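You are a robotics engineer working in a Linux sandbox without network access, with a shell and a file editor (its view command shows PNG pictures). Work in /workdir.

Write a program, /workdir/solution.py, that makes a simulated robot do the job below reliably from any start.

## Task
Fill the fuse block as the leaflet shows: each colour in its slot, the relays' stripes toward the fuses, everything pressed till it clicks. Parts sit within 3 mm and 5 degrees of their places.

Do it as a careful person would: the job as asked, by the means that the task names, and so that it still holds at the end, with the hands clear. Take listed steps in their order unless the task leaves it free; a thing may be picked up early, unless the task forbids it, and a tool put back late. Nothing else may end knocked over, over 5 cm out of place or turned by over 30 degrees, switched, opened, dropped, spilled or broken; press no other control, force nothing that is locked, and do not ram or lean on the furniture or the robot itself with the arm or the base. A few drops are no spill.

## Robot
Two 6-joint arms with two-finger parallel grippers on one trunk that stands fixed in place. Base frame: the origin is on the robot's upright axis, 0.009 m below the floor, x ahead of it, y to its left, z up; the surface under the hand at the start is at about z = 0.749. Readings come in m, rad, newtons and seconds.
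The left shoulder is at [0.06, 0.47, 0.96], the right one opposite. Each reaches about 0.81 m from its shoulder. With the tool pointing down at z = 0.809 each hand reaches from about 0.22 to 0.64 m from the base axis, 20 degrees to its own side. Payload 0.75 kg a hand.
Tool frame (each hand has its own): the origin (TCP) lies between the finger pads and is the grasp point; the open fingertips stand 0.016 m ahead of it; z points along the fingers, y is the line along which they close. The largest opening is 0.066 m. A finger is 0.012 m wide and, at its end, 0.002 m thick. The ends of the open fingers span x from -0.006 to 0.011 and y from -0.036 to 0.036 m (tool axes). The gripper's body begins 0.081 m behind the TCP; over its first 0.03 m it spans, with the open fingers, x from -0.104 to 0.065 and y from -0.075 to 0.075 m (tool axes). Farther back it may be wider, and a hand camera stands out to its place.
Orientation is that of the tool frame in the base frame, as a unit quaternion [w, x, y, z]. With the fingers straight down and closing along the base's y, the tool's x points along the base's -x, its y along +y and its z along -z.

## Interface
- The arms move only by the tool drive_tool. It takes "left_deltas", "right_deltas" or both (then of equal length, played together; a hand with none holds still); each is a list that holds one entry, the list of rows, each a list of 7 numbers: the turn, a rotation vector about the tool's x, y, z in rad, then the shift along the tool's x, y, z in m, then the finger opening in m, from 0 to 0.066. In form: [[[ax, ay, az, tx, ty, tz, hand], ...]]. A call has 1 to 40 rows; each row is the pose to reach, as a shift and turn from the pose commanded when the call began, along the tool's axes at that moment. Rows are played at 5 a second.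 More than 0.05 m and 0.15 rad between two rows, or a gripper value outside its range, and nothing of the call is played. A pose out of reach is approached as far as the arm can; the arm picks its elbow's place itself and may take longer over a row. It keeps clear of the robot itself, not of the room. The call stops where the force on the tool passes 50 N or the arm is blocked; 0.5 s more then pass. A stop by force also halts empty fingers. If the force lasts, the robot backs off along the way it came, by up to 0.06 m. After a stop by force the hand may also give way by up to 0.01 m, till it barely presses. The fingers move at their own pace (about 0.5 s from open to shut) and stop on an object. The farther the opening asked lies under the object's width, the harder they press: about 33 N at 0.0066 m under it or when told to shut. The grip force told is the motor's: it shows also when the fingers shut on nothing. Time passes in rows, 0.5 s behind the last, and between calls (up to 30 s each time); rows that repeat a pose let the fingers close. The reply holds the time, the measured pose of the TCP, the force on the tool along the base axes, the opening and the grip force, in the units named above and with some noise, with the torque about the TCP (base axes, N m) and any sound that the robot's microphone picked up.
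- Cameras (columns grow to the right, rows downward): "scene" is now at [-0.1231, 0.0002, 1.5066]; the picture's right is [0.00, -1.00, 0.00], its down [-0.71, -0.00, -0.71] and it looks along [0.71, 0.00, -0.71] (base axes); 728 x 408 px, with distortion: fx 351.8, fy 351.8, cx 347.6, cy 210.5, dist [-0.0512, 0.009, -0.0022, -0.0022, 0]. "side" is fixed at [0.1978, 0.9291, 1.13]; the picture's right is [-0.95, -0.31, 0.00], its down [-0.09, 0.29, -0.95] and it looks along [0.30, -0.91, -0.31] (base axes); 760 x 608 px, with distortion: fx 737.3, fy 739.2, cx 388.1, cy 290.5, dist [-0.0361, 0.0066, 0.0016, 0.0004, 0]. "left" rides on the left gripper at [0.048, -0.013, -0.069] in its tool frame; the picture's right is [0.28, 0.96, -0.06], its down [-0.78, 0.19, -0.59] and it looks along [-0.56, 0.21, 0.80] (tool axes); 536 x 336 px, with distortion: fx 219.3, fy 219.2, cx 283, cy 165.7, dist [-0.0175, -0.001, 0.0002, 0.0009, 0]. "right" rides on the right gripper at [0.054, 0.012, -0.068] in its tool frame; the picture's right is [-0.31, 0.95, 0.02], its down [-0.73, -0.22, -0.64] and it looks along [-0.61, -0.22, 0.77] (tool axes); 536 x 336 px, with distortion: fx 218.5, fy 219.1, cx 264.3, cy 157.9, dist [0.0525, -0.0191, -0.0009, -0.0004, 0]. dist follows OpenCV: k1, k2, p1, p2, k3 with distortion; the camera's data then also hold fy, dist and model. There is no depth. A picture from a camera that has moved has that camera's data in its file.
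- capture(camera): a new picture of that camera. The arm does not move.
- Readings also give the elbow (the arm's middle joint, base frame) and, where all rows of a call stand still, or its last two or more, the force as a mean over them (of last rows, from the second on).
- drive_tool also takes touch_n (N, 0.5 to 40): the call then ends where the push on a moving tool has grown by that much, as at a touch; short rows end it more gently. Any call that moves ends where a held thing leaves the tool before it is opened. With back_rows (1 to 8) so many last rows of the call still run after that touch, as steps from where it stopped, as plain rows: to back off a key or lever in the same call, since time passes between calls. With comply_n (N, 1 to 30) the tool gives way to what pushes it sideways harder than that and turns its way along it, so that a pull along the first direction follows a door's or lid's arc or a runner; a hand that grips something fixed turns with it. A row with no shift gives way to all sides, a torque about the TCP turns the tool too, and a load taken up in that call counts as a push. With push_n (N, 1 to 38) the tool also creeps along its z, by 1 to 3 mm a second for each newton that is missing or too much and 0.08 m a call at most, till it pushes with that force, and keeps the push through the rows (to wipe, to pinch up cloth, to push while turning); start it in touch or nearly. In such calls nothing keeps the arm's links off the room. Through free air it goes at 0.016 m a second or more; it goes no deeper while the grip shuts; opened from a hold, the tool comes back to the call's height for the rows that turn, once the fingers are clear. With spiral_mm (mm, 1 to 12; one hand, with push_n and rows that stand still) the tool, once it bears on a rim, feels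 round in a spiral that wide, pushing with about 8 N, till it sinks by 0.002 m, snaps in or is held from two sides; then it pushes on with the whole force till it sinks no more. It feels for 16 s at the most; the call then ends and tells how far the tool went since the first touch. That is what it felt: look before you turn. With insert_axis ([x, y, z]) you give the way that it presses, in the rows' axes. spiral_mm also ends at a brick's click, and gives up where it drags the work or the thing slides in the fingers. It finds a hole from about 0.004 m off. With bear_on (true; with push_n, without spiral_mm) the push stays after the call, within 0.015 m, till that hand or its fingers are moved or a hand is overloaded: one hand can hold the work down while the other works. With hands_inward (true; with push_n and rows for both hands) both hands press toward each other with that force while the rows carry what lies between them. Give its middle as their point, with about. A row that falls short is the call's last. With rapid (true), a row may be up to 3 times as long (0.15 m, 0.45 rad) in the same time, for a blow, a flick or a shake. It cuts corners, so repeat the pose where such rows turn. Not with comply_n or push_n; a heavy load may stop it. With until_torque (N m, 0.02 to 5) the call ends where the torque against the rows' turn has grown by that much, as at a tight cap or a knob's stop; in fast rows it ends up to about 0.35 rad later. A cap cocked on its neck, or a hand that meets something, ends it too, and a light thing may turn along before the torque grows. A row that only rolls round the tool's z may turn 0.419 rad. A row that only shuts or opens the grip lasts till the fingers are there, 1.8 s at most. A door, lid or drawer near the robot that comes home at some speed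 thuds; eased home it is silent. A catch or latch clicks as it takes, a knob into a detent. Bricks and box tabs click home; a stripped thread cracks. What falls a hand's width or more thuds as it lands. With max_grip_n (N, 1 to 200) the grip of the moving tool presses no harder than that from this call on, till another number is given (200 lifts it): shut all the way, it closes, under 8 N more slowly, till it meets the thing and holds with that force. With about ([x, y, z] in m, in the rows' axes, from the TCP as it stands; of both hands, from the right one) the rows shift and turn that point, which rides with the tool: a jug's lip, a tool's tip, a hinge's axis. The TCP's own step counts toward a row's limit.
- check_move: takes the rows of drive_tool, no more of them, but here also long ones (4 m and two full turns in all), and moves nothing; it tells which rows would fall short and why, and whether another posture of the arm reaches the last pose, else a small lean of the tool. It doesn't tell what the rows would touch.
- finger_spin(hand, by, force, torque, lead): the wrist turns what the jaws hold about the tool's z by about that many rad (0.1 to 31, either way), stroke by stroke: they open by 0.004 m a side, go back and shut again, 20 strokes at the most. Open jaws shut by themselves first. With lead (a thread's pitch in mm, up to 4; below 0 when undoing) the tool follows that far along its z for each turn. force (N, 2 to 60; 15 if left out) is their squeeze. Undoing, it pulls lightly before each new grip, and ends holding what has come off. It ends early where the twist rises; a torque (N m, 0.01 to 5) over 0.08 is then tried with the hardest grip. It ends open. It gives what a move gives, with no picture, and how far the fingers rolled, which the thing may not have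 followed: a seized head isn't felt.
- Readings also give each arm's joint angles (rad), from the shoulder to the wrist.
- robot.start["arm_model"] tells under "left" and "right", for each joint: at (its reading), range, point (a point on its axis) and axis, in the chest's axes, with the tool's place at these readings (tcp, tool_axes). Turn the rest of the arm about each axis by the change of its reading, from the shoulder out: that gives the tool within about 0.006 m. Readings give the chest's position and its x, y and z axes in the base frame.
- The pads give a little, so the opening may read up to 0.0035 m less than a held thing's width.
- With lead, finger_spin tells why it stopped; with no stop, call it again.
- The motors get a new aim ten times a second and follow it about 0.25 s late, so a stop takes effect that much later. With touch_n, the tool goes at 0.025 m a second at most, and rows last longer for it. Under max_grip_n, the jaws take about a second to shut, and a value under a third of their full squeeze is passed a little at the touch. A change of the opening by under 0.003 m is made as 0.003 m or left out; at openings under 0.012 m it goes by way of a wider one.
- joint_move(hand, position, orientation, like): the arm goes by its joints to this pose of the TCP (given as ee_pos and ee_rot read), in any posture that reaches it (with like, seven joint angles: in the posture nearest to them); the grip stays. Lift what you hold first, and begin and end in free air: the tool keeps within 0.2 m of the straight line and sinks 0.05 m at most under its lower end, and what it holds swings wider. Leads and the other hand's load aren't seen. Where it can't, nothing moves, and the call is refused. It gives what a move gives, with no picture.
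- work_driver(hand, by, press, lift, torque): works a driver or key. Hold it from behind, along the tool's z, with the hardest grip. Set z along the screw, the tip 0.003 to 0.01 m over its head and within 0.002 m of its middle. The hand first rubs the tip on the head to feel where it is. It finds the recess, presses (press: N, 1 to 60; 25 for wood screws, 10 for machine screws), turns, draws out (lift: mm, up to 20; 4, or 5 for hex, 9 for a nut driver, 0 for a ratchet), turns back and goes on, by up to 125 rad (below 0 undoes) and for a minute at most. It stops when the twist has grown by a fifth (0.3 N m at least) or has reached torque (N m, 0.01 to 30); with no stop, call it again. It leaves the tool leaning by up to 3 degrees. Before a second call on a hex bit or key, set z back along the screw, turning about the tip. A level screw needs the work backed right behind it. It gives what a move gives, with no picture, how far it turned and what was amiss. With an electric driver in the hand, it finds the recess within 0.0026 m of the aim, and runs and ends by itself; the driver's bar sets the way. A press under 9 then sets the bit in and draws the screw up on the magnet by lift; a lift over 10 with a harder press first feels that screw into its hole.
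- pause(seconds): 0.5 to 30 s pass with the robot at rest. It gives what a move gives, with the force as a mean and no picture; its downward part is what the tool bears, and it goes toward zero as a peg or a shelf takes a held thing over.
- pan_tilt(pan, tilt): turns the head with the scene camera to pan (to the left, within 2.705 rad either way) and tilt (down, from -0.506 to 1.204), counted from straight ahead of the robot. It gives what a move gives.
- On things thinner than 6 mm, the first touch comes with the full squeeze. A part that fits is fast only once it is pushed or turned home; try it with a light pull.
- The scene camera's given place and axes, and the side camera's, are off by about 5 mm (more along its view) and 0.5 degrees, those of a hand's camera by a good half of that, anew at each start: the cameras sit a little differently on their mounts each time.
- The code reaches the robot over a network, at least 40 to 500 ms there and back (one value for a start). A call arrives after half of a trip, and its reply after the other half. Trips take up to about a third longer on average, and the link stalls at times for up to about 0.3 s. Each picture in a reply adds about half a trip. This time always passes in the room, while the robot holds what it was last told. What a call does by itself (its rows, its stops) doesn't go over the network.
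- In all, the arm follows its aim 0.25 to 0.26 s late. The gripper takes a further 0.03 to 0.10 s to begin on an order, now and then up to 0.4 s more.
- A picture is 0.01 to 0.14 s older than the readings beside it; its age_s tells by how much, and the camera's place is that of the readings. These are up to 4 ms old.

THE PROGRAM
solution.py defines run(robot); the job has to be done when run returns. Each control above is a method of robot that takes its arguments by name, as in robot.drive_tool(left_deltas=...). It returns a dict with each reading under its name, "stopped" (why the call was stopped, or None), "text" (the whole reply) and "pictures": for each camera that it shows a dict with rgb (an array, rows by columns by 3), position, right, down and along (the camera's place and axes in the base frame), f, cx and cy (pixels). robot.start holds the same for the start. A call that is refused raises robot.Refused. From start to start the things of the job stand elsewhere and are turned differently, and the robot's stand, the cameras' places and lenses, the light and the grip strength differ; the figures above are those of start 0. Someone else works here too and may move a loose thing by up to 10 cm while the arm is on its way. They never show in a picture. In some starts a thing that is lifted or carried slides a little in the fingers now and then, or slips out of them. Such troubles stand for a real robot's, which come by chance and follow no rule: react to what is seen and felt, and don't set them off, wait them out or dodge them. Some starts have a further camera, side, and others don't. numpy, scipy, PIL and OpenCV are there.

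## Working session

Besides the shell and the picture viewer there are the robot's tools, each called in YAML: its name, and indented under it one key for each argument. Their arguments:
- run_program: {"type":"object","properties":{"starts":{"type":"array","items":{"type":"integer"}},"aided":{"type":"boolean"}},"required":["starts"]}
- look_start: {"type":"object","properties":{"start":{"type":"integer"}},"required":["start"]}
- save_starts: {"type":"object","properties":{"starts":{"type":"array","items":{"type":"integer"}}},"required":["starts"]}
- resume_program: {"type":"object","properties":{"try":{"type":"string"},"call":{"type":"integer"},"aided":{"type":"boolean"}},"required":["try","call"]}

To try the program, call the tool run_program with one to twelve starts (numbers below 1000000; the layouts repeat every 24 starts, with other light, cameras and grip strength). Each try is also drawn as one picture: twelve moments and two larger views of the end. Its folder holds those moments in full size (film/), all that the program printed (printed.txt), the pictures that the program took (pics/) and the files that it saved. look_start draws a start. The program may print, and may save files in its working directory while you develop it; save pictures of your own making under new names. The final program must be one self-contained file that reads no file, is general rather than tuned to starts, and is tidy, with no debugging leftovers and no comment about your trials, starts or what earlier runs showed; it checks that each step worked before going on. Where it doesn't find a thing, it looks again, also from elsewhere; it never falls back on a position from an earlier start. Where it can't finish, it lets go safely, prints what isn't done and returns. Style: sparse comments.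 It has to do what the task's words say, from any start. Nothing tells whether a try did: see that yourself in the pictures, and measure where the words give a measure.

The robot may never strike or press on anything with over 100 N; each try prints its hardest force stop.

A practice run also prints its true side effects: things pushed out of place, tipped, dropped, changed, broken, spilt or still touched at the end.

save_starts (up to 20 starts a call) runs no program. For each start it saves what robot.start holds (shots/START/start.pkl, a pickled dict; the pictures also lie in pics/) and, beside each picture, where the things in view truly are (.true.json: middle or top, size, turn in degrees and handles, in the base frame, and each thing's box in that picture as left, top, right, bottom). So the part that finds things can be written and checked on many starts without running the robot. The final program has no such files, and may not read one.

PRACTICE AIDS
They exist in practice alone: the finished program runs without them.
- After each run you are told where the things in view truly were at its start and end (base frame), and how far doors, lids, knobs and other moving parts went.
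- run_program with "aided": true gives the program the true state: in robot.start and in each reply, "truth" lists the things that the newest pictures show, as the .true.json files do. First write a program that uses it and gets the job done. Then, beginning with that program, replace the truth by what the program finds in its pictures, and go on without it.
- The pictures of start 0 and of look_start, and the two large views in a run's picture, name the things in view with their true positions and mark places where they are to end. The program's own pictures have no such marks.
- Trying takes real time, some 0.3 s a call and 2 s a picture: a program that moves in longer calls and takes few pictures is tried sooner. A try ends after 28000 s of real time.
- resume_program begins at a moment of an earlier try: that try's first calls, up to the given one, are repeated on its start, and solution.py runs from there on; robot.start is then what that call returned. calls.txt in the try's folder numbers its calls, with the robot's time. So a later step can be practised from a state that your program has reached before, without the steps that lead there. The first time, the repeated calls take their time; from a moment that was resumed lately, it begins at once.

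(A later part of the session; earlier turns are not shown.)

```bash
cd /workdir && cat src/20_arm.py src/30_block.py
```

```text
# ---------------------------------------------------------------- the arms

UPPER_ARM, FOREARM, HAND = np.hypot(0.3, 0.05955), 0.3, 0.1997
ELBOW_BEND = np.arctan2(0.05955, 0.3)
TOOL_AXES = np.array([[0, 0, 1.], [0, 1, 0], [-1, 0, 0]])
JOINTS = [0, 1, 3, 4, 5, 6]
TICK = 2 * np.pi / 4096
OPEN, REACH = 0.066, 0.815
# Spread of an arm's unknown errors: joint zeros, camera mount, base, elbow axis, wrist axis.
ARM_SPREAD = np.r_[[0.014] * 3, [0.04] * 3, [0.003] * 3, [0.005] * 3,
                   [0.0025] * 3, [0.003] * 2, [0.002] * 4]
STIFFNESS = np.array([150, 215, 236, 65, 70, 30])
PAD_MIDDLE = np.array([0, 0, 0.011])
SAG = np.array([0, 2.0, 2.0, 8, 7, 0]) * 1e-3
STICK = np.array([5, 4.9, 5.5, 4.5, 3.8, 5.5]) * 1e-3
STICK_PER_LOAD = np.array([0, 0.9, 0.9, 0, 0, 0]) * 1e-3
# A finger's sections: z, least and most x, inner and outer y.
FINGER = np.array([(16, -5, 6, 0, 1), (-23, -17, 19, 3, 21), (-45, -26, 27, 4, 28), (-81, -24, 24, 5, 28)]) * MM


def finger_points(depths, across=2):
    sections = np.array([np.interp(depths, FINGER[::-1, 0], column) for column in FINGER[::-1].T]).T
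    return np.concatenate([grid(np.linspace(a, b, across), (c, d), [z]) for z, a, b, c, d in sections])


FINGER_BALLS = np.r_[np.insert(finger_points(np.arange(16, -9, -4) * MM, 3), 3, 0, 1),
                     np.insert(finger_points(np.array([-15, -23, -33, -45, -60]) * MM, 4), 3, 0.002, 1)]
HAND_BALLS = np.r_[grid((-17, 8), np.linspace(-66, 66, 9), [-91], [15]), grid([-101], (-18, 0, 18), [-97], [5]),
                   grid([-109], (-18, 18), [-117], [5]), grid((-85, -50, -12), [0], [-118], [25]),
                   [(30, 0, -88, 12), (0, 0, -160, 40)]] * MM + [0, 0, 0, 0.004]


class Trouble(Exception):
    """A step did not work."""


class Arm:
    """Kinematics and motion; makes up for the joints' sag and friction."""

    def __init__(self, robot, name):
        self.robot, self.name = robot, name
        self.side = -1 if name == "left" else 1
        model = robot.start["arm_model"][name]
        self.shoulder = np.array(model["point"][1]) + robot.start["chest position"]
        self.low, self.high = np.array(model["range"])[JOINTS].T
        self.error = np.zeros(len(ARM_SPREAD))
        self.way, self.trim = np.zeros(6), np.zeros(6)
        self.grip, self.parked, self.clicked, self.hold = OPEN, False, False, None
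        self.read(robot.start)
        self.aim, self.in_step = self.q, False
        self.mount = inv(self.nominal(self.q)) @ View(robot.start["pictures"][name]).given

    def chain(self, q, error=np.zeros(len(ARM_SPREAD))):
        """The joints' points and axes, and the tool's pose."""
        s, o, q = self.side, self.shoulder + error[12:15], np.moveaxis(q + error[:6], -1, 0)
        base = rot([*error[15:17], 0]) @ rot_z(s * q[0])
        elbow = o + (base @ rot_y(q[1] + ELBOW_BEND))[..., 2] * UPPER_ARM * (1 + error[19])
        fore = base @ rot_y(q[1] + q[2] - np.pi / 2) @ rot_z(error[17])
        wrist = elbow + fore[..., 0] * FOREARM * (1 + error[20])
        rolled = fore @ rot_x(s * q[3]) @ rot_z(error[18])
        hand = rolled @ rot_y(q[4]) @ rot_x(s * q[5])
        axes = s * UP, base[..., 1], base[..., 1], s * fore[..., 0], rolled[..., 1], s * hand[..., 0]
        return (o, o, elbow, wrist, wrist, wrist), axes, pose(hand @ TOOL_AXES, wrist + hand[..., 0] * HAND)

    def nominal(self, q):
        return self.chain(q)[2]

    def tool(self, q=None, error=None):
        return self.chain(self.q if q is None else q, self.error if error is None else error)[2]

    def eye(self, error=None):
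        """The camera's pose in the tool frame."""
        return self.mount @ nudge((self.error if error is None else error)[6:12])

    def rates(self, q, point=None):
        """Speed of a point on the tool, and the tool's spin, for each joint."""
        points, axes, tool = map(np.array, self.chain(q))
        return np.r_[np.cross(axes, (tool[:3, 3] if point is None else point) - points).T, axes.T]

    def load(self, q):
        """Gravity's torque on the joints."""
        p, axes, tool = map(np.array, self.chain(q))
        torque = np.zeros(6)
        for mass, centre, n in ((1.156, p[1] + 0.68 * (p[2] - p[1]), 2), (1.42, p[2] + 0.6 * (p[3] - p[2]), 3),
                                (0.8, p[3] + 0.095 * tool[:3, 2] - 0.019 * tool[:3, 0], 6)):
            lever = centre - p[:n]
            torque[:n] += 9.81 * mass * (lever[:, 0] * axes[:n, 1] - lever[:, 1] * axes[:n, 0])
        return torque

    def _inverse(self, T):
        w = T[..., :3, 3] - T[..., :3, 2] * HAND - self.shoulder
        a, b = UPPER_ARM, FOREARM
        d = np.clip(norm(w), 0.05, a + b - 1e-6)
        q1 = np.arctan2(norm(w[..., :2]), w[..., 2]) - np.arccos((a * a + d * d - b * b) / (2 * a * d)) - ELBOW_BEND
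        q2 = np.pi - np.arccos((a * a + b * b - d * d) / (2 * a * b)) + ELBOW_BEND
        M = rot_y(np.pi / 2 - q1 - q2) @ rot_z(-heading(w)) @ T[..., :3, :3] @ TOOL_AXES.T
        return np.stack([self.side * heading(w), q1, q2, self.side * np.arctan2(M[..., 1, 0], -M[..., 2, 0]),
                         np.arccos(np.clip(M[..., 0, 0], -1, 1)), self.side * np.arctan2(M[..., 0, 1], M[..., 0, 2])], -1)

    def slack(self, q):
        """How far a posture is from the joints' ends, a straight elbow and a straight wrist (rad)."""
        ends = np.minimum(q - self.low, self.high - q).min(-1)
        return np.minimum(ends, np.minimum((q[..., 2] - ELBOW_BEND - 0.1) / 4, (q[..., 4] - 0.1) / 2))

    def solve(self, T, rounds=2):
        """The joint readings at which the tool truly is at T; they have no slack if it can't get there."""
        aim = shifted(T, -self.error[12:15])
        for _ in range(rounds):
            aim = aim @ inv(self.tool(self._inverse(aim) - self.error[:6])) @ T
        return self._inverse(aim) - self.error[:6]

    def lean_to_reach(self, T):
        """Poses turned about the pads just so far that the wrist comes within reach, and by how much."""
        point = apply(T, PAD_MIDDLE)
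        back, home = T[:, :3, 3] - T[:, :3, 2] * HAND - point, self.shoulder + self.error[12:15] - point
        axis, angle = unit(np.cross(back, home)), np.zeros(len(T))
        for _ in range(5):
            wrist = back * np.cos(angle)[:, None] + np.cross(axis, back) * np.sin(angle)[:, None]
            bend = np.clip(np.arccos(unit(wrist - home)[:, 2]) - ELBOW_BEND - self.high[1] - self.error[1] + 0.025, 0.14, 1)
            reach = UPPER_ARM * np.cos(bend) + np.sqrt(FOREARM ** 2 - (UPPER_ARM * np.sin(bend)) ** 2)
            allowed = (norm(back) ** 2 + norm(home) ** 2 - reach ** 2) / (2 * norm(back) * norm(home))
            angle = np.maximum(0, np.arccos((unit(back) * unit(home)).sum(1)) - np.arccos(np.clip(allowed, -1, 1)))
        R = Rotation.from_rotvec(axis * angle[:, None]).as_matrix() @ T[:, :3, :3]
        return pose(R, point - R @ PAD_MIDDLE), angle

    def strength(self, q):
        """How hard it can push down before the shoulder's command meets the joint's end (N)."""
        return (self.high[1] - q[..., 1]) * STIFFNESS[1] / norm((self.nominal(q)[..., :3, 3] - self.shoulder)[..., :2])

    def body(self, q, opening, held=()):
        """Balls that make up the hand, what it holds and the forearm: centres and radii."""
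        points, _, tool = self.chain(q, self.error)
        lens = [[*apply(self.eye(), [0, 0, -0.008]), 0.02]]
        balls = np.r_[FINGER_BALLS, FINGER_BALLS * [1, -1, 1, 1], HAND_BALLS, lens, np.pad(np.reshape(held, (-1, 3)), ((0, 0), (0, 1)))]
        sides = np.pad(np.repeat([0.5, -0.5], len(FINGER_BALLS)), (0, len(balls) - 2 * len(FINGER_BALLS)))
        hand = apply(tool, balls[:, :3]) + np.multiply.outer(opening, sides)[..., None] * tool[..., None, :3, 1]
        fore = points[3][..., None, :] + (points[2] - points[3])[..., None, :] * np.linspace(0, 0.75, 6)[:, None]
        return np.concatenate([hand, fore], -2), np.r_[balls[:, 3], [0.04] * 6]

    def read(self, reply):
        n = self.name
        q = np.array(reply[n + "_joint angles"])[JOINTS]
        J = self.rates(q)[:3]
        miss = reply[n + "_ee_pos"] - self.nominal(q)[:3, 3]
        self.q = q + J.T @ np.linalg.solve(J @ J.T + 0.05 * np.eye(3), miss)
        self.width = reply[n + "_gripper_width"]

    def command(self, q, way=0):
        """What to ask of the motors so that joints moving this way come to rest at q."""
        load = self.load(q)
        return q + self.trim - SAG * load + way * (STICK + STICK_PER_LOAD * abs(load))

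    def restart(self, q):
        """A joint move, after which the commanded posture is known exactly."""
        q = np.clip(self.command(q), self.low + 0.002, self.high - 0.002)
        T = self.nominal(q)
        x, y, z, w = Rotation.from_matrix(T[:3, :3]).as_quat().tolist()
        try:
            self.read(self.robot.joint_move(hand=self.name, position=T[:3, 3].tolist(), orientation=[w, x, y, z],
                                            like=np.insert(q, 2, 0).tolist()))
        except self.robot.Refused:
            return
        self.aim, self.way, self.in_step = q, np.zeros(6), True

    def send(self, aims, **options):
        """Plays commanded postures; returns the reply."""
        aims = np.clip(aims, self.low + 0.002, self.high - 0.002)
        for i in range(0, len(aims), 40):
            start = self.nominal(self.aim)
            poses = [self.nominal(q) for q in aims[i:i + 40]]
            steps = np.array([gap(a, b) for a, b in zip([start] + poses, poses)])
            if norm(steps[:, :3]).max() > 0.048 or norm(steps[:, 3:]).max() > 0.14:
                options["rapid"] = True
            rows = [np.roll(gap(start, T), 3).tolist() + [float(self.grip)] for T in poses]
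            self.reply = self.robot.drive_tool(**{self.name + "_deltas": [rows]}, **options)
            self.read(self.reply)
            self.aim = aims[i:i + 40][-1]
            self.clicked |= any(sound in self.reply["text"] for sound in ("snap", "click"))
            self.in_step &= "out of reach" not in self.reply["text"]
            if self.reply["stopped"] or "now the measured" in self.reply["text"]:
                self.aim, self.in_step = self.q, False
                break
        return self.reply

    def follow(self, path, push=0.0, **options):
        """Plays postures to be reached, with a downward push on top (N)."""
        aims, q = [], self.q
        for target in path:
            moved = abs(target - q) > 0.55 * TICK
            self.way = np.where(moved, np.sign(target - q), self.way * 0.6)
            q = np.where(moved, target, q)
            aims.append(self.command(target, self.way) - min(push, self.strength(target)) * self.rates(target)[2] / STIFFNESS)
        return self.send(aims, **options)

    def posture(self, T):
        """The joint readings for a pose, leaning it into reach."""
        q = self.solve(self.lean_to_reach(T.reshape(-1, 4, 4))[0].reshape(T.shape))
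        if self.slack(q).min() < 0:
            raise Trouble("out of reach")
        return q

    def line(self, T, step=0.012, **options):
        """Moves the tool straight to T."""
        start = self.tool()
        x = gap(start, T)
        n = int(np.ceil(max(norm(x[:3]), norm(x[3:]) * 0.15) / step * 1.5)) + 1
        path = self.posture(np.array([start @ nudge(x * np.sin(np.pi / 2 * (i + 1) / n)) for i in range(n)]))
        if abs(path[-1] - self.q).max() > 2:
            raise Trouble("the wrist would have to flip")
        return self.follow(path, **options)

    def settle(self, T, tolerance, tries, step=0.012, leeway=0.002):
        """Moves to T and takes out what the joints fall short by; the height may stay off by the leeway."""
        T = self.tool(self.posture(T))
        for _ in range(tries):
            self.line(T, step)
            miss = T[:3, 3] - self.tool()[:3, 3]
            note("    settle", mm(miss))
            miss[2] *= abs(miss[2]) > leeway
            if norm(miss) < tolerance:
                break
            T = shifted(self.tool(), miss * [1, 1, 0.7])
            self.trim = self.trim + 0.3 * np.linalg.pinv(self.rates(self.q)[:3], 0.05) @ np.clip(miss, -0.003, 0.003)

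    def bear_down(self, forces):
        """Pushes harder and harder, until something clicks."""
        for force in forces:
            if self.clicked or self.follow([self.q] * 2, force)["stopped"]:
                break
            note("  press", force, mm(self.hold.height() if self.hold else self.tool()[2, 3]), self.reply[self.name + "_contact_force"], self.clicked)

    def rise(self, by):
        self.line(shifted(self.tool(), UP * by))

    def relax(self):
        """Takes the push off."""
        self.way = np.zeros(6)
        self.follow([self.q])

    def swing(self, postures, pace=1.0):
        """Moves by the joints through these postures."""
        knots, self.trim = np.array([self.q] + list(postures)), np.zeros(6)
        cost = [max(abs(b - a).max() / 0.3, norm(self.rates(a)[3:] @ (b - a)) / 0.3, norm(self.rates(b)[3:] @ (b - a)) / 0.3,
                    norm(self.rates(a)[:3] @ (b - a)) / 0.07, norm(self.rates(b)[:3] @ (b - a)) / 0.07, 1e-6) / pace
                for a, b in zip(knots, knots[1:])]
        at = np.r_[0, np.cumsum(cost)]
        n = int(np.ceil(at[-1] + 2))
        speed = np.minimum(1, np.minimum(np.arange(1, n + 1) / 2, (np.arange(n, 0, -1) - 0.7) / 2.5))
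        times = np.cumsum(speed) / speed.sum() * at[-1]
        reply = self.follow(np.array([np.interp(times, at, k) for k in knots.T]).T)
        if reply["stopped"]:
            raise Trouble(reply["stopped"])
        if not self.in_step or abs(self.q - knots[-1]).max() > 0.15:
            self.restart(knots[-1])

    def jaws(self, opening, **options):
        self.grip = opening
        return self.send([self.aim], **options)


def tool_turn(direction, tilt, camera_on_top=True):
    """Fingers leaning from straight down toward a direction."""
    flip = np.diag([1., -1, -1]) if camera_on_top else np.diag([-1., 1, -1])
    return rot_z(direction) @ rot_y(-tilt) @ flip


# ---------------------------------------------------------------- the block

BLOCK_HEIGHT, STUD_HEIGHT = 0.052, 0.017
BLOCK = Shape([slab(140.5, 67, (-52, 0)), slab(150, 75, (-52, -47))], 0.01)
SEATS = np.array([((c - 2.5) * 0.045, y, 0) for y in (0.0411, -0.0052, -0.0411) for c in range(6)])
LABELS = "FAN HORN PUMP START LAMPS FLASH 60A 30A 40A 20A 50A 30A 20A 50A 20A 60A 40A".split()
BARE_TOP = grid((-90, -45, 0, 45, 90), (-60, -50, -40, -25, -5, 10, 40, 60), [0]) * MM
PRINT_STEP = 0.00025
PRINT_CORNER = np.array([-0.15, -0.075])


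def draw_print():
    """The print on the block's top, and its patches (x, y, half width, half height)."""
    X, Y = np.meshgrid(*(np.arange(c, -c, PRINT_STEP) for c in PRINT_CORNER))
    shade, patches = np.full(X.shape, 0.4, np.float32), []
    font = ImageFont.load_default(60)

    def paint(x, y, w, h, grey):
        a = np.clip((w / 2 - abs(X - x)) / PRINT_STEP + 0.5, 0, 1) * np.clip((h / 2 - abs(Y - y)) / PRINT_STEP + 0.5, 0, 1)
        shade[:] += a * (grey - shade)

    for i, ((x, y, _), label) in enumerate(zip(SEATS, LABELS)):
        w, h = (0.0313, 0.0313) if i < 6 else (0.0323, 0.0123)
        paint(x, y, w, h, 0.7)
        paint(x, y, w - 0.0012, h - 0.0012, 0.56)
        if i < 5:
            slots = [(0, 8.7, 7.2, 2.2), (-8.3, 1, 2.2, 7.2), (8.3, 1, 2.2, 7.2), (0, -7.9, 2.2, 7.2)]
        elif i == 5:
            slots = [(-5.9, 0, 2.2, 7.2), (5.9, 0, 2.2, 7.2)]
        else:
            slots = [(-7.9, 0, 9.4, 2.2), (7.9, 0, 9.4, 2.2)]
        for a, b, sw, sh in np.array(slots) / 1000:
            paint(x + a, y + b, sw + 0.002, sh + 0.002, 0.62)
            paint(x + a, y + b, sw, sh, 0.25)
        patches.append((x, y, w / 2 + 0.003, h / 2 + 0.0015))

        width = (0.0176, 0.0256, 0.026, 0.0292, 0.029, 0.0284, 0.0156)[min(i, 6)]
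        centre = np.array([x - 0.0004 * (i > 5), y - h / 2 - 0.0055])
        canvas = Image.new("L", (300, 90))
        ImageDraw.Draw(canvas).text((10, 5), label, 255, font, stroke_width=2)
        size = round(width / PRINT_STEP), round(0.0062 / PRINT_STEP)
        word = cv2.resize(np.array(canvas.crop(canvas.getbbox())), size, interpolation=cv2.INTER_AREA)[::-1]
        u, v = np.round((centre - PRINT_CORNER) / PRINT_STEP - (np.array(size) - 1) / 2).astype(int)
        shade[v:v + size[1], u:u + size[0]] += 0.42 / 255 * word
        patches.append((centre[0], centre[1] - 0.0003, width / 2 + 0.003, 0.0048))
    return shade, np.array(patches)


PRINT, PATCHES = draw_print()


def peak(score):
    """The highest point of a score map, between its cells, or None at its rim."""
    v, u = np.unravel_index(score.argmax(), score.shape)
    if not (0 < v < score.shape[0] - 1 and 0 < u < score.shape[1] - 1):
        return None
    n = score[v - 1:v + 2, u - 1:u + 2].astype(float)
    twist = (n[2, 2] + n[0, 0] - n[0, 2] - n[2, 0]) / 4
    curve = -np.array([[n[1, 0] + n[1, 2] - 2 * n[1, 1], twist], [twist, n[0, 1] + n[2, 1] - 2 * n[1, 1]]])
    if np.linalg.eigvalsh(curve)[0] < 1e-3:
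        return None
    return np.array([u, v]) + np.clip(np.linalg.solve(curve, [n[1, 2] - n[1, 0], n[2, 1] - n[0, 1]]) / 2, -1, 1)


def match_print(view, T, bodies, reach):
    """Finds the print's patches near where a camera at T (block frame) would see them: points, pixels, doubts."""
    d = view.fine_rays() @ T[:3, :3].T.astype(np.float32)
    where = (T[:2, 3] - PRINT_CORNER - T[2, 3] * d[..., :2] / np.minimum(d[..., 2:], -1e-3)) / PRINT_STEP
    soft = cv2.GaussianBlur(PRINT, (0, 0), max(0.5, T[2, 3] / view.f[0] / PRINT_STEP / 4))
    drawn = cv2.remap(soft, where.astype(np.float32), None, cv2.INTER_LINEAR, borderMode=cv2.BORDER_REPLICATE)
    drawn = cv2.GaussianBlur(cv2.resize(drawn, view.size[::-1], interpolation=cv2.INTER_AREA), (0, 0), 0.8)
    grey = cv2.GaussianBlur(view.rgb.astype(np.float32).mean(2), (0, 0), 0.5)
    grey = cv2.copyMakeBorder(grey, *[reach] * 4, cv2.BORDER_REPLICATE)
    hidden = view.hidden.copy()
    for body in bodies:
        view.cover(hidden, body, T)
    hidden[[0, -1]] = hidden[:, [0, -1]] = 1
    clear = 1 - cv2.dilate(hidden, np.ones((5, 5), np.uint8))
    found = []
    for x, y, a, b in PATCHES:
        corners = np.array([[x - a, y - b, 0], [x + a, y - b, 0], [x + a, y + b, 0], [x - a, y + b, 0]])
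        if ((corners - T[:3, 3]) @ T[:3, 2]).min() < 0.01:
            continue
        mask = np.zeros(view.size, np.uint8)
        view.cover(mask, corners, T)
        mask &= clear
        if cv2.countNonZero(mask) < max(40, 0.55 * cv2.contourArea(view.project(corners, T).astype(np.float32))):
            continue
        u, v, w, h = cv2.boundingRect(mask)
        score = cv2.matchTemplate(grey[v:v + h + 2 * reach, u:u + w + 2 * reach], drawn[v:v + h, u:u + w],
                                  cv2.TM_CCOEFF_NORMED, mask=mask[v:v + h, u:u + w].astype(np.float32))
        score = np.nan_to_num(score, posinf=0, neginf=0)
        score[score > 1.001] = 0
        best = peak(score)
        if best is not None and score.max() > 0.6:
            found.append((x, y, 0, *(view.project([x, y, 0], T) + best - reach), np.interp(score.max(), [0.6, 0.8], [0.6, 0.25])))
    return np.split(np.array(found).reshape(-1, 6), [3, 5], 1)


def track_block(view, guess, bodies, reaches):
    """The camera's pose in the block's frame, how sure it is, and the number of patches that agree."""
    T = guess
    for reach in reaches:
        points, pixels, doubts = match_print(view, T, bodies, reach)
        flow = pixels - view.project(points, T)
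        alike = norm(flow[:, None] - flow) < 8
        if alike.sum(1).max(initial=0) < 3:
            return None, None, 0
        weights = alike[(alike @ doubts ** -1).argmax(), :, None] / doubts

        def misses(x):
            return np.r_[((view.project(points, T @ nudge(x)) - pixels) * weights).ravel(),
                         gap(guess, T @ nudge(x)) / ([0.03] * 3 + [0.1] * 3)]

        fit = least_squares(misses, np.zeros(6), loss="cauchy", f_scale=reach / 2, x_scale=[0.001] * 3 + [0.01] * 3)
        T = T @ nudge(fit.x)
    good = norm(view.project(points, T) - pixels) < 0.7
    if good.sum() < 3:
        return None, None, 0
    J = jacobian(lambda x: (view.project(points, T @ nudge(x)) * weights)[good].ravel(), 6)[1]
    return T, np.linalg.inv(J.T @ J + np.eye(6)), good.sum()
```

```bash
cd /workdir && cat src/40_rig.py src/50_trays.py src/58_leaflet.py
```

```text
# ---------------------------------------------------------------- the robot in its room

LEAFLET = Shape([slab(210, 148.5, (-2, 0)), slab((73, 196), (-115, -57), (0.4, 0.5))], 0.012)
LEAFLET_PANEL = LEAFLET.solids[1].mean(0)
LEAFLET_SLOPE, LEAFLET_HEIGHT = 60 * DEG, 0.137
EASEL = Shape([slab(212, 152, (-12, 2)), slab(150, 150, (-120, 0))], 0.1)
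PANELS = {(-135, 36): 1, (0, 36): 0.5, (135, 36): 0.5, (-135, -92): 0.5, (0, -84): 1, (135, -86): 1}
SUPPORT_GIVE, STANDING = 0.0025, [0.01, 0.01, 0.001, 1e-4, 1e-4, 0.1]
TOOL_TURNS = np.concatenate([tool_turn(*(grid(np.arange(0, 360, 15), np.arange(0, 81, 10)) * DEG).T, on_top)
                             for on_top in (True, False)])


def unmoved(A, B):
    return norm(A[:2, 3] - B[:2, 3]) < 0.012 and abs(A[:3, 0] @ B[:3, 0]) > np.cos(4 * DEG)


class Rig:
    """The arms, the cameras and what stands around them, with one filter over all their errors."""

    def __init__(self, robot):
        self.robot = robot
        self.arms = [Arm(robot, "left"), Arm(robot, "right")]
        n = len(ARM_SPREAD)
        # The block's place and turn, then the errors of the scene camera and of each arm.
        self.state = np.r_[0, 0, 0.74 + BLOCK_HEIGHT, np.zeros(7 + 2 * n)]
        self.doubt = np.diag(np.r_[0, 0, 0.015, 0, [0.005, 0.005, 0.01] + [0.01] * 3, ARM_SPREAD, ARM_SPREAD] ** 2)
        self.share = {arm: slice(10 + i * n, 10 + (i + 1) * n) for i, arm in enumerate(self.arms)}
        for arm in self.arms:
            arm.error = self.state[self.share[arm]]
        self.leaflet, self.trays, self.parts, self.seated = None, [], [], {}
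        self.greys = collections.defaultdict(list)

    @property
    def table(self):
        return self.state[2] - BLOCK_HEIGHT

    def block(self, state=None):
        state = self.state if state is None else state
        return pose(rot_z(state[3]), state[:3])

    def camera(self, view, state=None):
        state = self.state if state is None else state
        if view.arm is None:
            return view.given @ nudge(state[4:10])
        error = state[self.share[view.arm]]
        return view.arm.tool(view.q, error) @ view.arm.eye(error)

    def snap(self, arm=None):
        name = arm.name if arm else "scene"
        view = View(self.robot.capture(camera=name)["pictures"][name])
        view.arm, view.q = arm, arm and arm.q
        view.T, view.grey = self.camera(view), np.median(self.greys[arm] or [view.grey], 0)
        if arm:
            for side, i in itertools.product((1, -1), range(len(FINGER) - 1)):
                view.cover(view.hidden, (finger_points(FINGER[i:i + 2, 0]) + [0, arm.width / 2, 0]) * [1, side, 1], arm.eye())
            view.hidden = cv2.dilate(view.hidden, np.ones((5, 5), np.uint8))
        return view

    def learn(self, misses, noise, gate=np.inf):
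        """A Kalman step on misses(state), which should be zero; False if they are too unlikely."""
        state = self.state.copy()
        for _ in range(2):
            r, H = jacobian(lambda x: misses(state + x), len(state))
            r = r + H @ (self.state - state)
            spread = H @ self.doubt @ H.T + noise
            gain = np.linalg.solve(spread, H @ self.doubt).T
            state = self.state - gain @ r
        self.surprise = r @ np.linalg.solve(spread, r)
        if self.surprise > gate:
            return False
        self.state[:] = state
        self.doubt -= gain @ H @ self.doubt
        self.doubt = (self.doubt + self.doubt.T) / 2
        return True

    def unsettle_block(self, by):
        self.doubt[[0, 1, 3], [0, 1, 3]] += np.array([by, by, 6 * by]) ** 2

    def see_block(self, view, held=(), guesses=()):
        """Measures the block's print in a view, where it is thought to be or at the guesses; returns the patches found."""
        seated = [apply(T, kind.shape.solids[0]) for kind, T in self.seated.values()]
        blocks, reaches = [self.block()] * 2 + list(guesses), [(5, 3)] + [(20, 5, 3) if view.arm else (4, 3)] * (1 + len(guesses))
        bodies = [seated + [apply(inv(block), body) for body in held] for block in blocks]
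        tracks = [track_block(view, inv(block) @ view.T, *rest) for block, *rest in zip(blocks, bodies, reaches)]
        (T, noise, count), block = max(zip(tracks, blocks), key=lambda track: track[0][2])
        self.unsettle_block(0.0002)
        if count:
            count *= self.learn_block(view, T, noise, block if count >= 7 and len(guesses) else None)
        elif not len(guesses):
            points, pixels, _ = match_print(view, inv(block) @ view.T, bodies[0], 5)
            if len(points) > 1:
                count = len(points) * self.learn(
                    lambda state: (view.project(apply(self.block(state), points), self.camera(view, state)) - pixels).ravel(),
                    0.4 * np.eye(pixels.size), 3 * pixels.size)
        view.T = self.camera(view)
        if count > (12 if view.arm else 6) and not self.seated and not held:
            pixels = view.project(apply(self.block(), BARE_TOP))
            self.greys[view.arm].append(np.median(sample(view.rgb, pixels)[view.shows(pixels)], 0))
        return count

    def learn_block(self, view, T, noise, elsewhere):
        """Takes in a camera's pose in the block's frame; the block may have moved only if a new place is given."""
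        def misses(state):
            return gap(self.block(state) @ T, self.camera(view, state))

        noise = noise + np.diag([0.0003] * 3 + [0.0015] * 3) ** 2
        if self.learn(misses, noise, 35):
            return True
        if elsewhere is None:
            return False
        before = self.state.copy(), self.doubt.copy()
        self.state[[0, 1, 3]] = *elsewhere[:2, 3], heading(elsewhere[:3, 0])
        self.unsettle_block(0.03)
        if self.learn(misses, noise, 60):
            return True
        self.state[:], self.doubt = before
        return False

    def scan_block(self, view):
        """Like see_block, for a block that may be some centimetres off, or the other way round while it is empty."""
        around = pose(HALF_TURNS[:1 if self.trays else 2, None], grid((-0.03, 0, 0.03), (-0.03, 0, 0.03), [0]))
        return self.see_block(view, guesses=self.block() @ around.reshape(-1, 4, 4))

    def search_block(self, view, centre, reach, turns):
        """Finds the block in an overview by its outline and its dull top."""
        tiles = grid(*[np.arange(-reach, reach + MM, 0.06)] * 2, turns)
        poses = pose(rot_z(tiles[:, 2]), np.insert(tiles[:, :2] + centre, 2, self.state[2], 1))
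        shifts = grid(np.arange(-30, 30, 5), np.arange(-30, 30, 5), [0]) * MM
        scores = np.concatenate([rate(BLOCK, [view], chunk, shifts) for chunk in np.array_split(poses, len(poses) // 50)])
        fits = []
        for T in shifted(poses, shifts[scores.argmax(1)])[np.argsort(-scores.max(1))[:30]]:
            T, share = refine(BLOCK, [view], T, STANDING)
            _, a, b = sample(view.lab, view.project(apply(T, grid(range(-135, 136, 10), range(-60, 61, 10), [0]) * MM))).T
            free = in_sight(apply(T, SEATS) * 2 - view.T[:3, 3], view.T[:3, 3], LEAFLET.boxes(self.leaflet)).mean()
            fits.append((share * free * ramp(np.mean(np.hypot(a, b) < 12), -0.5, 1) + 0.06 * unmoved(T, self.block()), T))
        share, T = max(fits, key=lambda fit: fit[0])
        note("outline", round(share, 2), mm(gap(self.block(), T)))
        if share > 0.3 and not unmoved(T, self.block()):
            self.state[[0, 1, 3]] = *T[:2, 3], heading(T[:3, 0])
            self.unsettle_block(0.02)
        return share > 0.3

    def search_leaflet(self, view):
        """Finds the leaflet by its six panels, then by its outline."""
        points = grid(np.arange(-204, 205, 12), np.arange(-140, 141, 14), [0]) * MM
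        pattern = -sum(shade * (abs(points[:, :2] / MM - centre) < [57, 29]).all(1) for centre, shade in PANELS.items())
        pattern = unit(pattern - pattern.mean())
        light = cv2.GaussianBlur(view.lab[..., 0], (0, 0), 2)
        tries = grid(np.arange(0.55, 0.95, 0.025), np.arange(-0.45, 0.46, 0.025), np.arange(-140, -39, 10) * DEG)
        for size in (1, 0.4, 0):
            poses = pose(rot_z(tries[:, 2]) @ rot_x(LEAFLET_SLOPE), np.insert(tries[:, :2], 2, self.table + LEAFLET_HEIGHT, 1))
            seen = sample(light, view.project(apply(poses, points)))
            score = unit(seen - seen.mean(1, keepdims=True)) @ pattern
            tries = tries[score.argmax()] + grid(*[range(-3, 4)] * 3) * [0.008, 0.008, 0.05] * size
        note("leaflet", score.max())
        if score.max() > 0.55:
            self.leaflet = refine(LEAFLET, [view], poses[score.argmax()], [0.02, 0.02, 0.004, 0.01, 0.02, 0.1])[0]
        return self.leaflet is not None

    def fit_standing(self, shape, T, views, turns):
        """Fits a big thing that stands on the table near T to the views that show most of it."""
        points = apply(T, shape.points)
        views = sorted(views, key=lambda view: -np.mean(view.shows(view.project(points)) & (view.depth(points) > 0.03)))[:4]
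        poses = pose(rot_z(turns * DEG) @ T[:3, :3], T[:3, 3])
        shifts = grid(np.arange(-30, 31, 3), np.arange(-30, 31, 3), [0]) * MM
        i, j = divmod(np.concatenate([rate(shape, views, U[None], shifts) for U in poses]).argmax(), len(shifts))
        return refine(shape, views, shifted(poses[i], shifts[j]), STANDING, boxes=BLOCK.boxes(self.block()))

    def fit_leaflet(self, views):
        T = pose(rot_z(heading(self.leaflet[:3, 0])) @ rot_x(LEAFLET_SLOPE), [*self.leaflet[:2, 3], self.table + LEAFLET_HEIGHT])
        self.leaflet, share = self.fit_standing(LEAFLET, T, views, np.arange(-8, 9))
        note("leaflet", round(share, 2), mm(gap(T, self.leaflet)))

    def fixtures(self, give=0.0):
        """Boxes round everything but the loose parts."""
        boxes = [(pose(p=[0, 0, 0.78]), np.array([0.2, 0.62, 0.06])), (pose(p=[1.04, 0, 0.9]), np.array([0.2, 1, 0.15]))]
        boxes += BLOCK.boxes(self.block())
        for shape, T in self.trays:
            boxes += shape.boxes(shifted(T, -UP * give))[:1] + shape.boxes(T)[1:]
        for kind, T in self.seated.values():
            boxes += kind.shape.boxes(self.block() @ T)[:1]
        boxes.append((self.block() @ pose(p=SEATS[-1]), np.array([0.003, 0.003, STUD_HEIGHT])))
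        if self.leaflet is not None:
            boxes += EASEL.boxes(self.leaflet)
        return boxes

    def obstacles(self, but=None):
        return self.fixtures(SUPPORT_GIVE) + [b for part in self.parts if part is not but for b in part.kind.shape.boxes(part.T)]

    def clearance(self, balls, boxes, floor=None, enough=0.03):
        """The least distance of each set of balls from the boxes and the table."""
        centres, radii = balls
        shape = centres.shape[:-2]
        centres = centres.reshape((-1,) + centres.shape[-2:]).astype(np.float32)
        room = np.minimum((centres[..., 2] - radii).min(-1) - (self.table if floor is None else floor), enough)
        low, high = ([centres[..., i] + side * np.float32(radii + enough) for i in range(3)] for side in (-1, 1))
        for T, half in boxes:
            span = abs(T[:3, :3]) @ half
            near = np.ones(centres.shape[:2], bool)
            for i in range(3):
                near &= (low[i] < float(T[i, 3] + span[i])) & (high[i] > float(T[i, 3] - span[i]))
            row, ball = np.nonzero(near)
            out = abs((centres[row, ball] - T[:3, 3]) @ T[:3, :3]) - half
            np.minimum.at(room, row, norm(np.maximum(out, 0)) + np.minimum(out.max(-1), 0) - radii[ball])
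        return room.reshape(shape)

    def go(self, arm, q):
        """Swings an arm to a posture, as high over things as it takes."""
        boxes, ways = self.obstacles(), []
        held = apply(arm.hold.T, arm.hold.kind.shape.corners) if arm.hold else ()
        lifts = np.array([(0, 0, 0), (0, -0.12, 0.03), (0, -0.25, 0.1), (0, -0.45, 0.22), (0, -0.75, 0.45), (0, -1.1, 0.7)])
        for a, b in sorted(itertools.product(np.pad(lifts, ((0, 0), (0, 3))), repeat=2), key=lambda ab: -ab[0][1] - ab[1][1]):
            knots = np.array([arm.q, arm.q + a, q + b, q])
            path = np.concatenate([np.linspace(u, v, n) for u, v, n in zip(knots, knots[1:], (6, 40, 6))])
            balls = arm.body(path, max(arm.width, arm.grip), held)
            room = self.clearance(balls, boxes, self.table + 0.035)
            start, end = (room[i] + 0.15 * norm(balls[0] - balls[0][i]).max(-1) - 0.004 for i in (0, -1))
            ways.append(((room - np.minimum(0.025, np.minimum(start, end))).min(), knots))
            if ways[-1][0] >= 0:
                break
        if max(way[0] for way in ways) < -0.005:
            note("    tight way", mm(max(way[0] for way in ways)))
        arm.swing(max(ways, key=lambda way: way[0])[1][1:], 0.7 if arm.hold else 1)

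    def use(self, arm):
        """Parks every arm but this one."""
        for other in self.arms:
            if other is not arm and not other.parked:
                self.go(other, np.array([-0.35, -0.35, 1.85, 0, 1.3, other.q[5]]))
            other.parked = other is not arm

    def viewpoints(self, arm, target, distance, raised=0.15):
        """Postures whose camera sees a point, a little above the picture's middle, and the directions it is seen from."""
        eye = arm.eye()
        T = pose(TOOL_TURNS, target - TOOL_TURNS @ apply(eye, unit(np.array([0, -raised, 1])) * distance))
        q, places = arm.solve(T), apply(T, eye[:3, 3])
        good = (arm.slack(q) > 0.06) & in_sight(target + UP * 0.004, places, self.fixtures())
        good[good] = self.clearance(arm.body(q[good], OPEN), self.obstacles(), self.table + (0.01 if self.trays else 0.04)) > 0.012
        return q[good], unit(places[good] - target)

    def look(self, arm, q):
        self.use(arm)
        if not arm.hold:
            arm.grip = OPEN
        self.go(arm, q)
        return self.snap(arm)

    def look_at(self, arm, target, distance, side=UP):
        """A view of a point from about this side, or None."""
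        q, sight = self.viewpoints(arm, target, distance, 0.4)
        return self.look(arm, q[np.argmin(norm(sight - unit(side)) + 0.15 * abs(q - arm.q).max(1))]) if len(q) else None

    def nearest_arm(self, point):
        return min(self.arms, key=lambda arm: norm(point - arm.shoulder))

    def overview(self, pan=0.0):
        self.use(None)
        self.robot.pan_tilt(pan=pan, tilt=0.9)
        self.robot.pause(seconds=0.5)
        return self.snap()

    def locate_block(self):
        for pan in (0, 0.3, -0.3):
            view = self.overview(pan)
            if (self.search_leaflet(view) and self.search_block(view, AREA.mean(0), 0.24, np.arange(0, 180, 3) * DEG)
                    and self.see_block(view, guesses=self.block() @ pose(HALF_TURNS[1:]))):
                return
        raise Trouble("the block or the leaflet was not found")

    def calibrate(self, arm):
        """Learns an arm's errors from the block's print, seen in postures that differ widely."""
        done, good = [], 0
        for distance in (0.2, 0.17, 0.15, 0.17, 0.14, 0.19) * 2:
            q, sight = self.viewpoints(arm, self.state[:3] - [0, 0.04 * arm.side, 0], distance, 0.3)
            if len(q) and good < 6:
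                variety = norm((q[:, None] - done)[..., 3:] * [1, 1.5, 0.35]).min(1) if done else sight[:, 2]
                done.append(q[np.argmax(variety - 0.15 * abs(q - arm.q).max(1) - 10 * np.maximum(0, 0.75 - sight[:, 2]))])
                view = self.look(arm, done[-1])
                count = good > 1 and self.see_block(view) or self.scan_block(view)
                good += count > 5
                note("calibrate", arm.name, count, round(self.surprise, 1))
        if good < 3:
            raise Trouble(f"the {arm.name} hand's camera does not find the block")

    def relocate_block(self, arm):
        """Finds the block again, from above it and if need be from the head."""
        for distance in (0.2, 0.23, 0.18):
            view = self.look_at(arm, self.state[:3], distance)
            if view and self.scan_block(view):
                return
            self.search_block(self.overview(), self.state[:2], 0.12, self.state[3] + np.arange(-36, 37, 3) * DEG)
        raise Trouble("the block was lost from sight")


# ---------------------------------------------------------------- the trays

PLATE = slab(85, 90, (0, 4))
TRAYS = [Shape([PLATE] + [slab(77, (y - 9.5, y + 9.5), (4, 22)) for y in (-66, -22, 22, 66)], 0.01),
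         Shape([PLATE, slab(77, (41, 79), (4, 22)), slab(77, 19, (4, 22)), slab(3, (-63, -57), (4, 16))], 0.01)]
POCKETS = grid((-55, 0, 55), (0, 60), [35]) * MM


def find_trays(rig, overview, views=()):
    """The two blue trays: found by colour in an overview, then fitted to the edges in all views."""
    step = 0.002
    hue, saturation, _ = cv2.split(overview.hsv)
    plan, seen = ground_plan(overview, np.uint8((abs(hue - 218) < 25) & (saturation > 0.13)), rig.table + 0.004, step)
    blue = cv2.morphologyEx(plan * seen, cv2.MORPH_OPEN, np.ones((3, 3)))
    blue = cv2.morphologyEx(blue, cv2.MORPH_CLOSE, cv2.getStructuringElement(cv2.MORPH_ELLIPSE, (35, 35))).astype(np.float32)
    trays = []
    for _ in TRAYS:
        score, pixel, turn = find_pattern(blue, np.ones((84, 84), np.float32), np.arange(0, 90, 5) * DEG)
        if score < 1500:
            break
        cv2.circle(blue, pixel, 75, 0, -1)
        centre = np.r_[AREA[0] + np.array(pixel) * step, rig.table]
        fits = [(shape, *rig.fit_standing(shape, pose(p=centre), [overview, *views], np.arange(0, 360, 2))) for shape in TRAYS]
        note("tray", score, np.round([f[2] for f in fits], 2), mm(max(fits, key=lambda fit: fit[2])[1][:3, 3] - centre))
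        trays.append(max(fits, key=lambda fit: fit[2])[:2])
    return trays


# ---------------------------------------------------------------- the leaflet

SOCKETS = [RELAY] * 5 + [CAN] + [FUSE] * 11 + [CAP]
HUES_FROM_CAP = np.array([0, 15, 45, 132, 218])


def read_panel(view, leaflet):
    """The colour of each seat in the leaflet's view from above, or None if it isn't plain."""
    step = 0.0005
    xs, ys = np.arange(-0.11, 0.11, step), np.arange(-0.075, 0.075, step)
    pixels = view.project(apply(leaflet, LEAFLET_PANEL + grid([0], ys, xs)[:, ::-1])).reshape(len(ys), len(xs), 2)
    sheet, seen = sample(view.rgb, pixels).astype(np.float32), view.shows(pixels)
    light = np.where(seen, sheet.max(2) / np.percentile(sheet, 80) - 0.6, 0).astype(np.float32)
    fits = []
    for scale in np.arange(0.33, 0.48, 0.015) / step:
        X, Y = np.meshgrid(*(np.arange(-round(half * scale), round(half * scale) + 1) / scale for half in (0.165, 0.09)))
        pattern = np.where((abs(X) < 0.145) & (abs(Y) < 0.071), -1, 1).astype(np.float32)
        for (x, y, _), kind in zip(SEATS, SOCKETS):
            pattern[(abs(X - x) < kind.half[0]) & (abs(Y - y) < kind.half[1])] = 0 if kind is RELAY else 3
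        fits.append((*find_pattern(light, pattern / norm(pattern.ravel()), np.arange(-6, 7, 2) * DEG), scale))
    _, centre, turn, scale = max(fits)

    def patch(points):
        pixels = centre + (points @ rot_z(turn).T)[:, :2] * scale
        return sample(sheet, pixels)[sample(np.uint8(seen), pixels, 0) > 0]

    paper = np.median(patch(grid(np.arange(-0.14, 0.15, 0.01), (-0.087, 0.087), [0])), 0)
    patches = [patch(seat + grid(np.arange(-8, 9), np.arange(-8, 9), [0]) * MM) / paper for seat in SEATS]
    if min(map(len, patches)) < 150:
        return None
    strongest = [rgb[np.argsort(np.ptp(rgb, axis=1))[-50:]].mean(0) for rgb in patches]
    hue, saturation, _ = cv2.cvtColor(np.float32([strongest]), cv2.COLOR_RGB2HSV)[0].T
    bright = abs(wrap((hue[:, None] - hue[-1] - HUES_FROM_CAP) * DEG)).argmin(1)
    colours = [WHITE if np.median(rgb) > 0.5 else BLACK for rgb in patches]
    colours = np.where((saturation > 0.35) & [kind is not RELAY for kind in SOCKETS], bright, colours).tolist()
    return colours if all(colour in kind.colours for colour, kind in zip(colours, SOCKETS)) else None


def read_leaflet(rig):
    for distance, arm in itertools.product((0.18, 0.22, 0.15, 0.26), rig.arms[::-1]):
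        q, sight = rig.viewpoints(arm, apply(rig.leaflet, LEAFLET_PANEL + [0, 0, 0.01]), distance, 0.5)
        if len(q):
            view = rig.look(arm, q[np.argmax(sight @ rig.leaflet[:3, 2] - 0.02 * abs(q - arm.q).max(1))])
            colours = read_panel(view, rig.leaflet)
            if colours:
                return colours
    raise Trouble("the leaflet could not be read")
```

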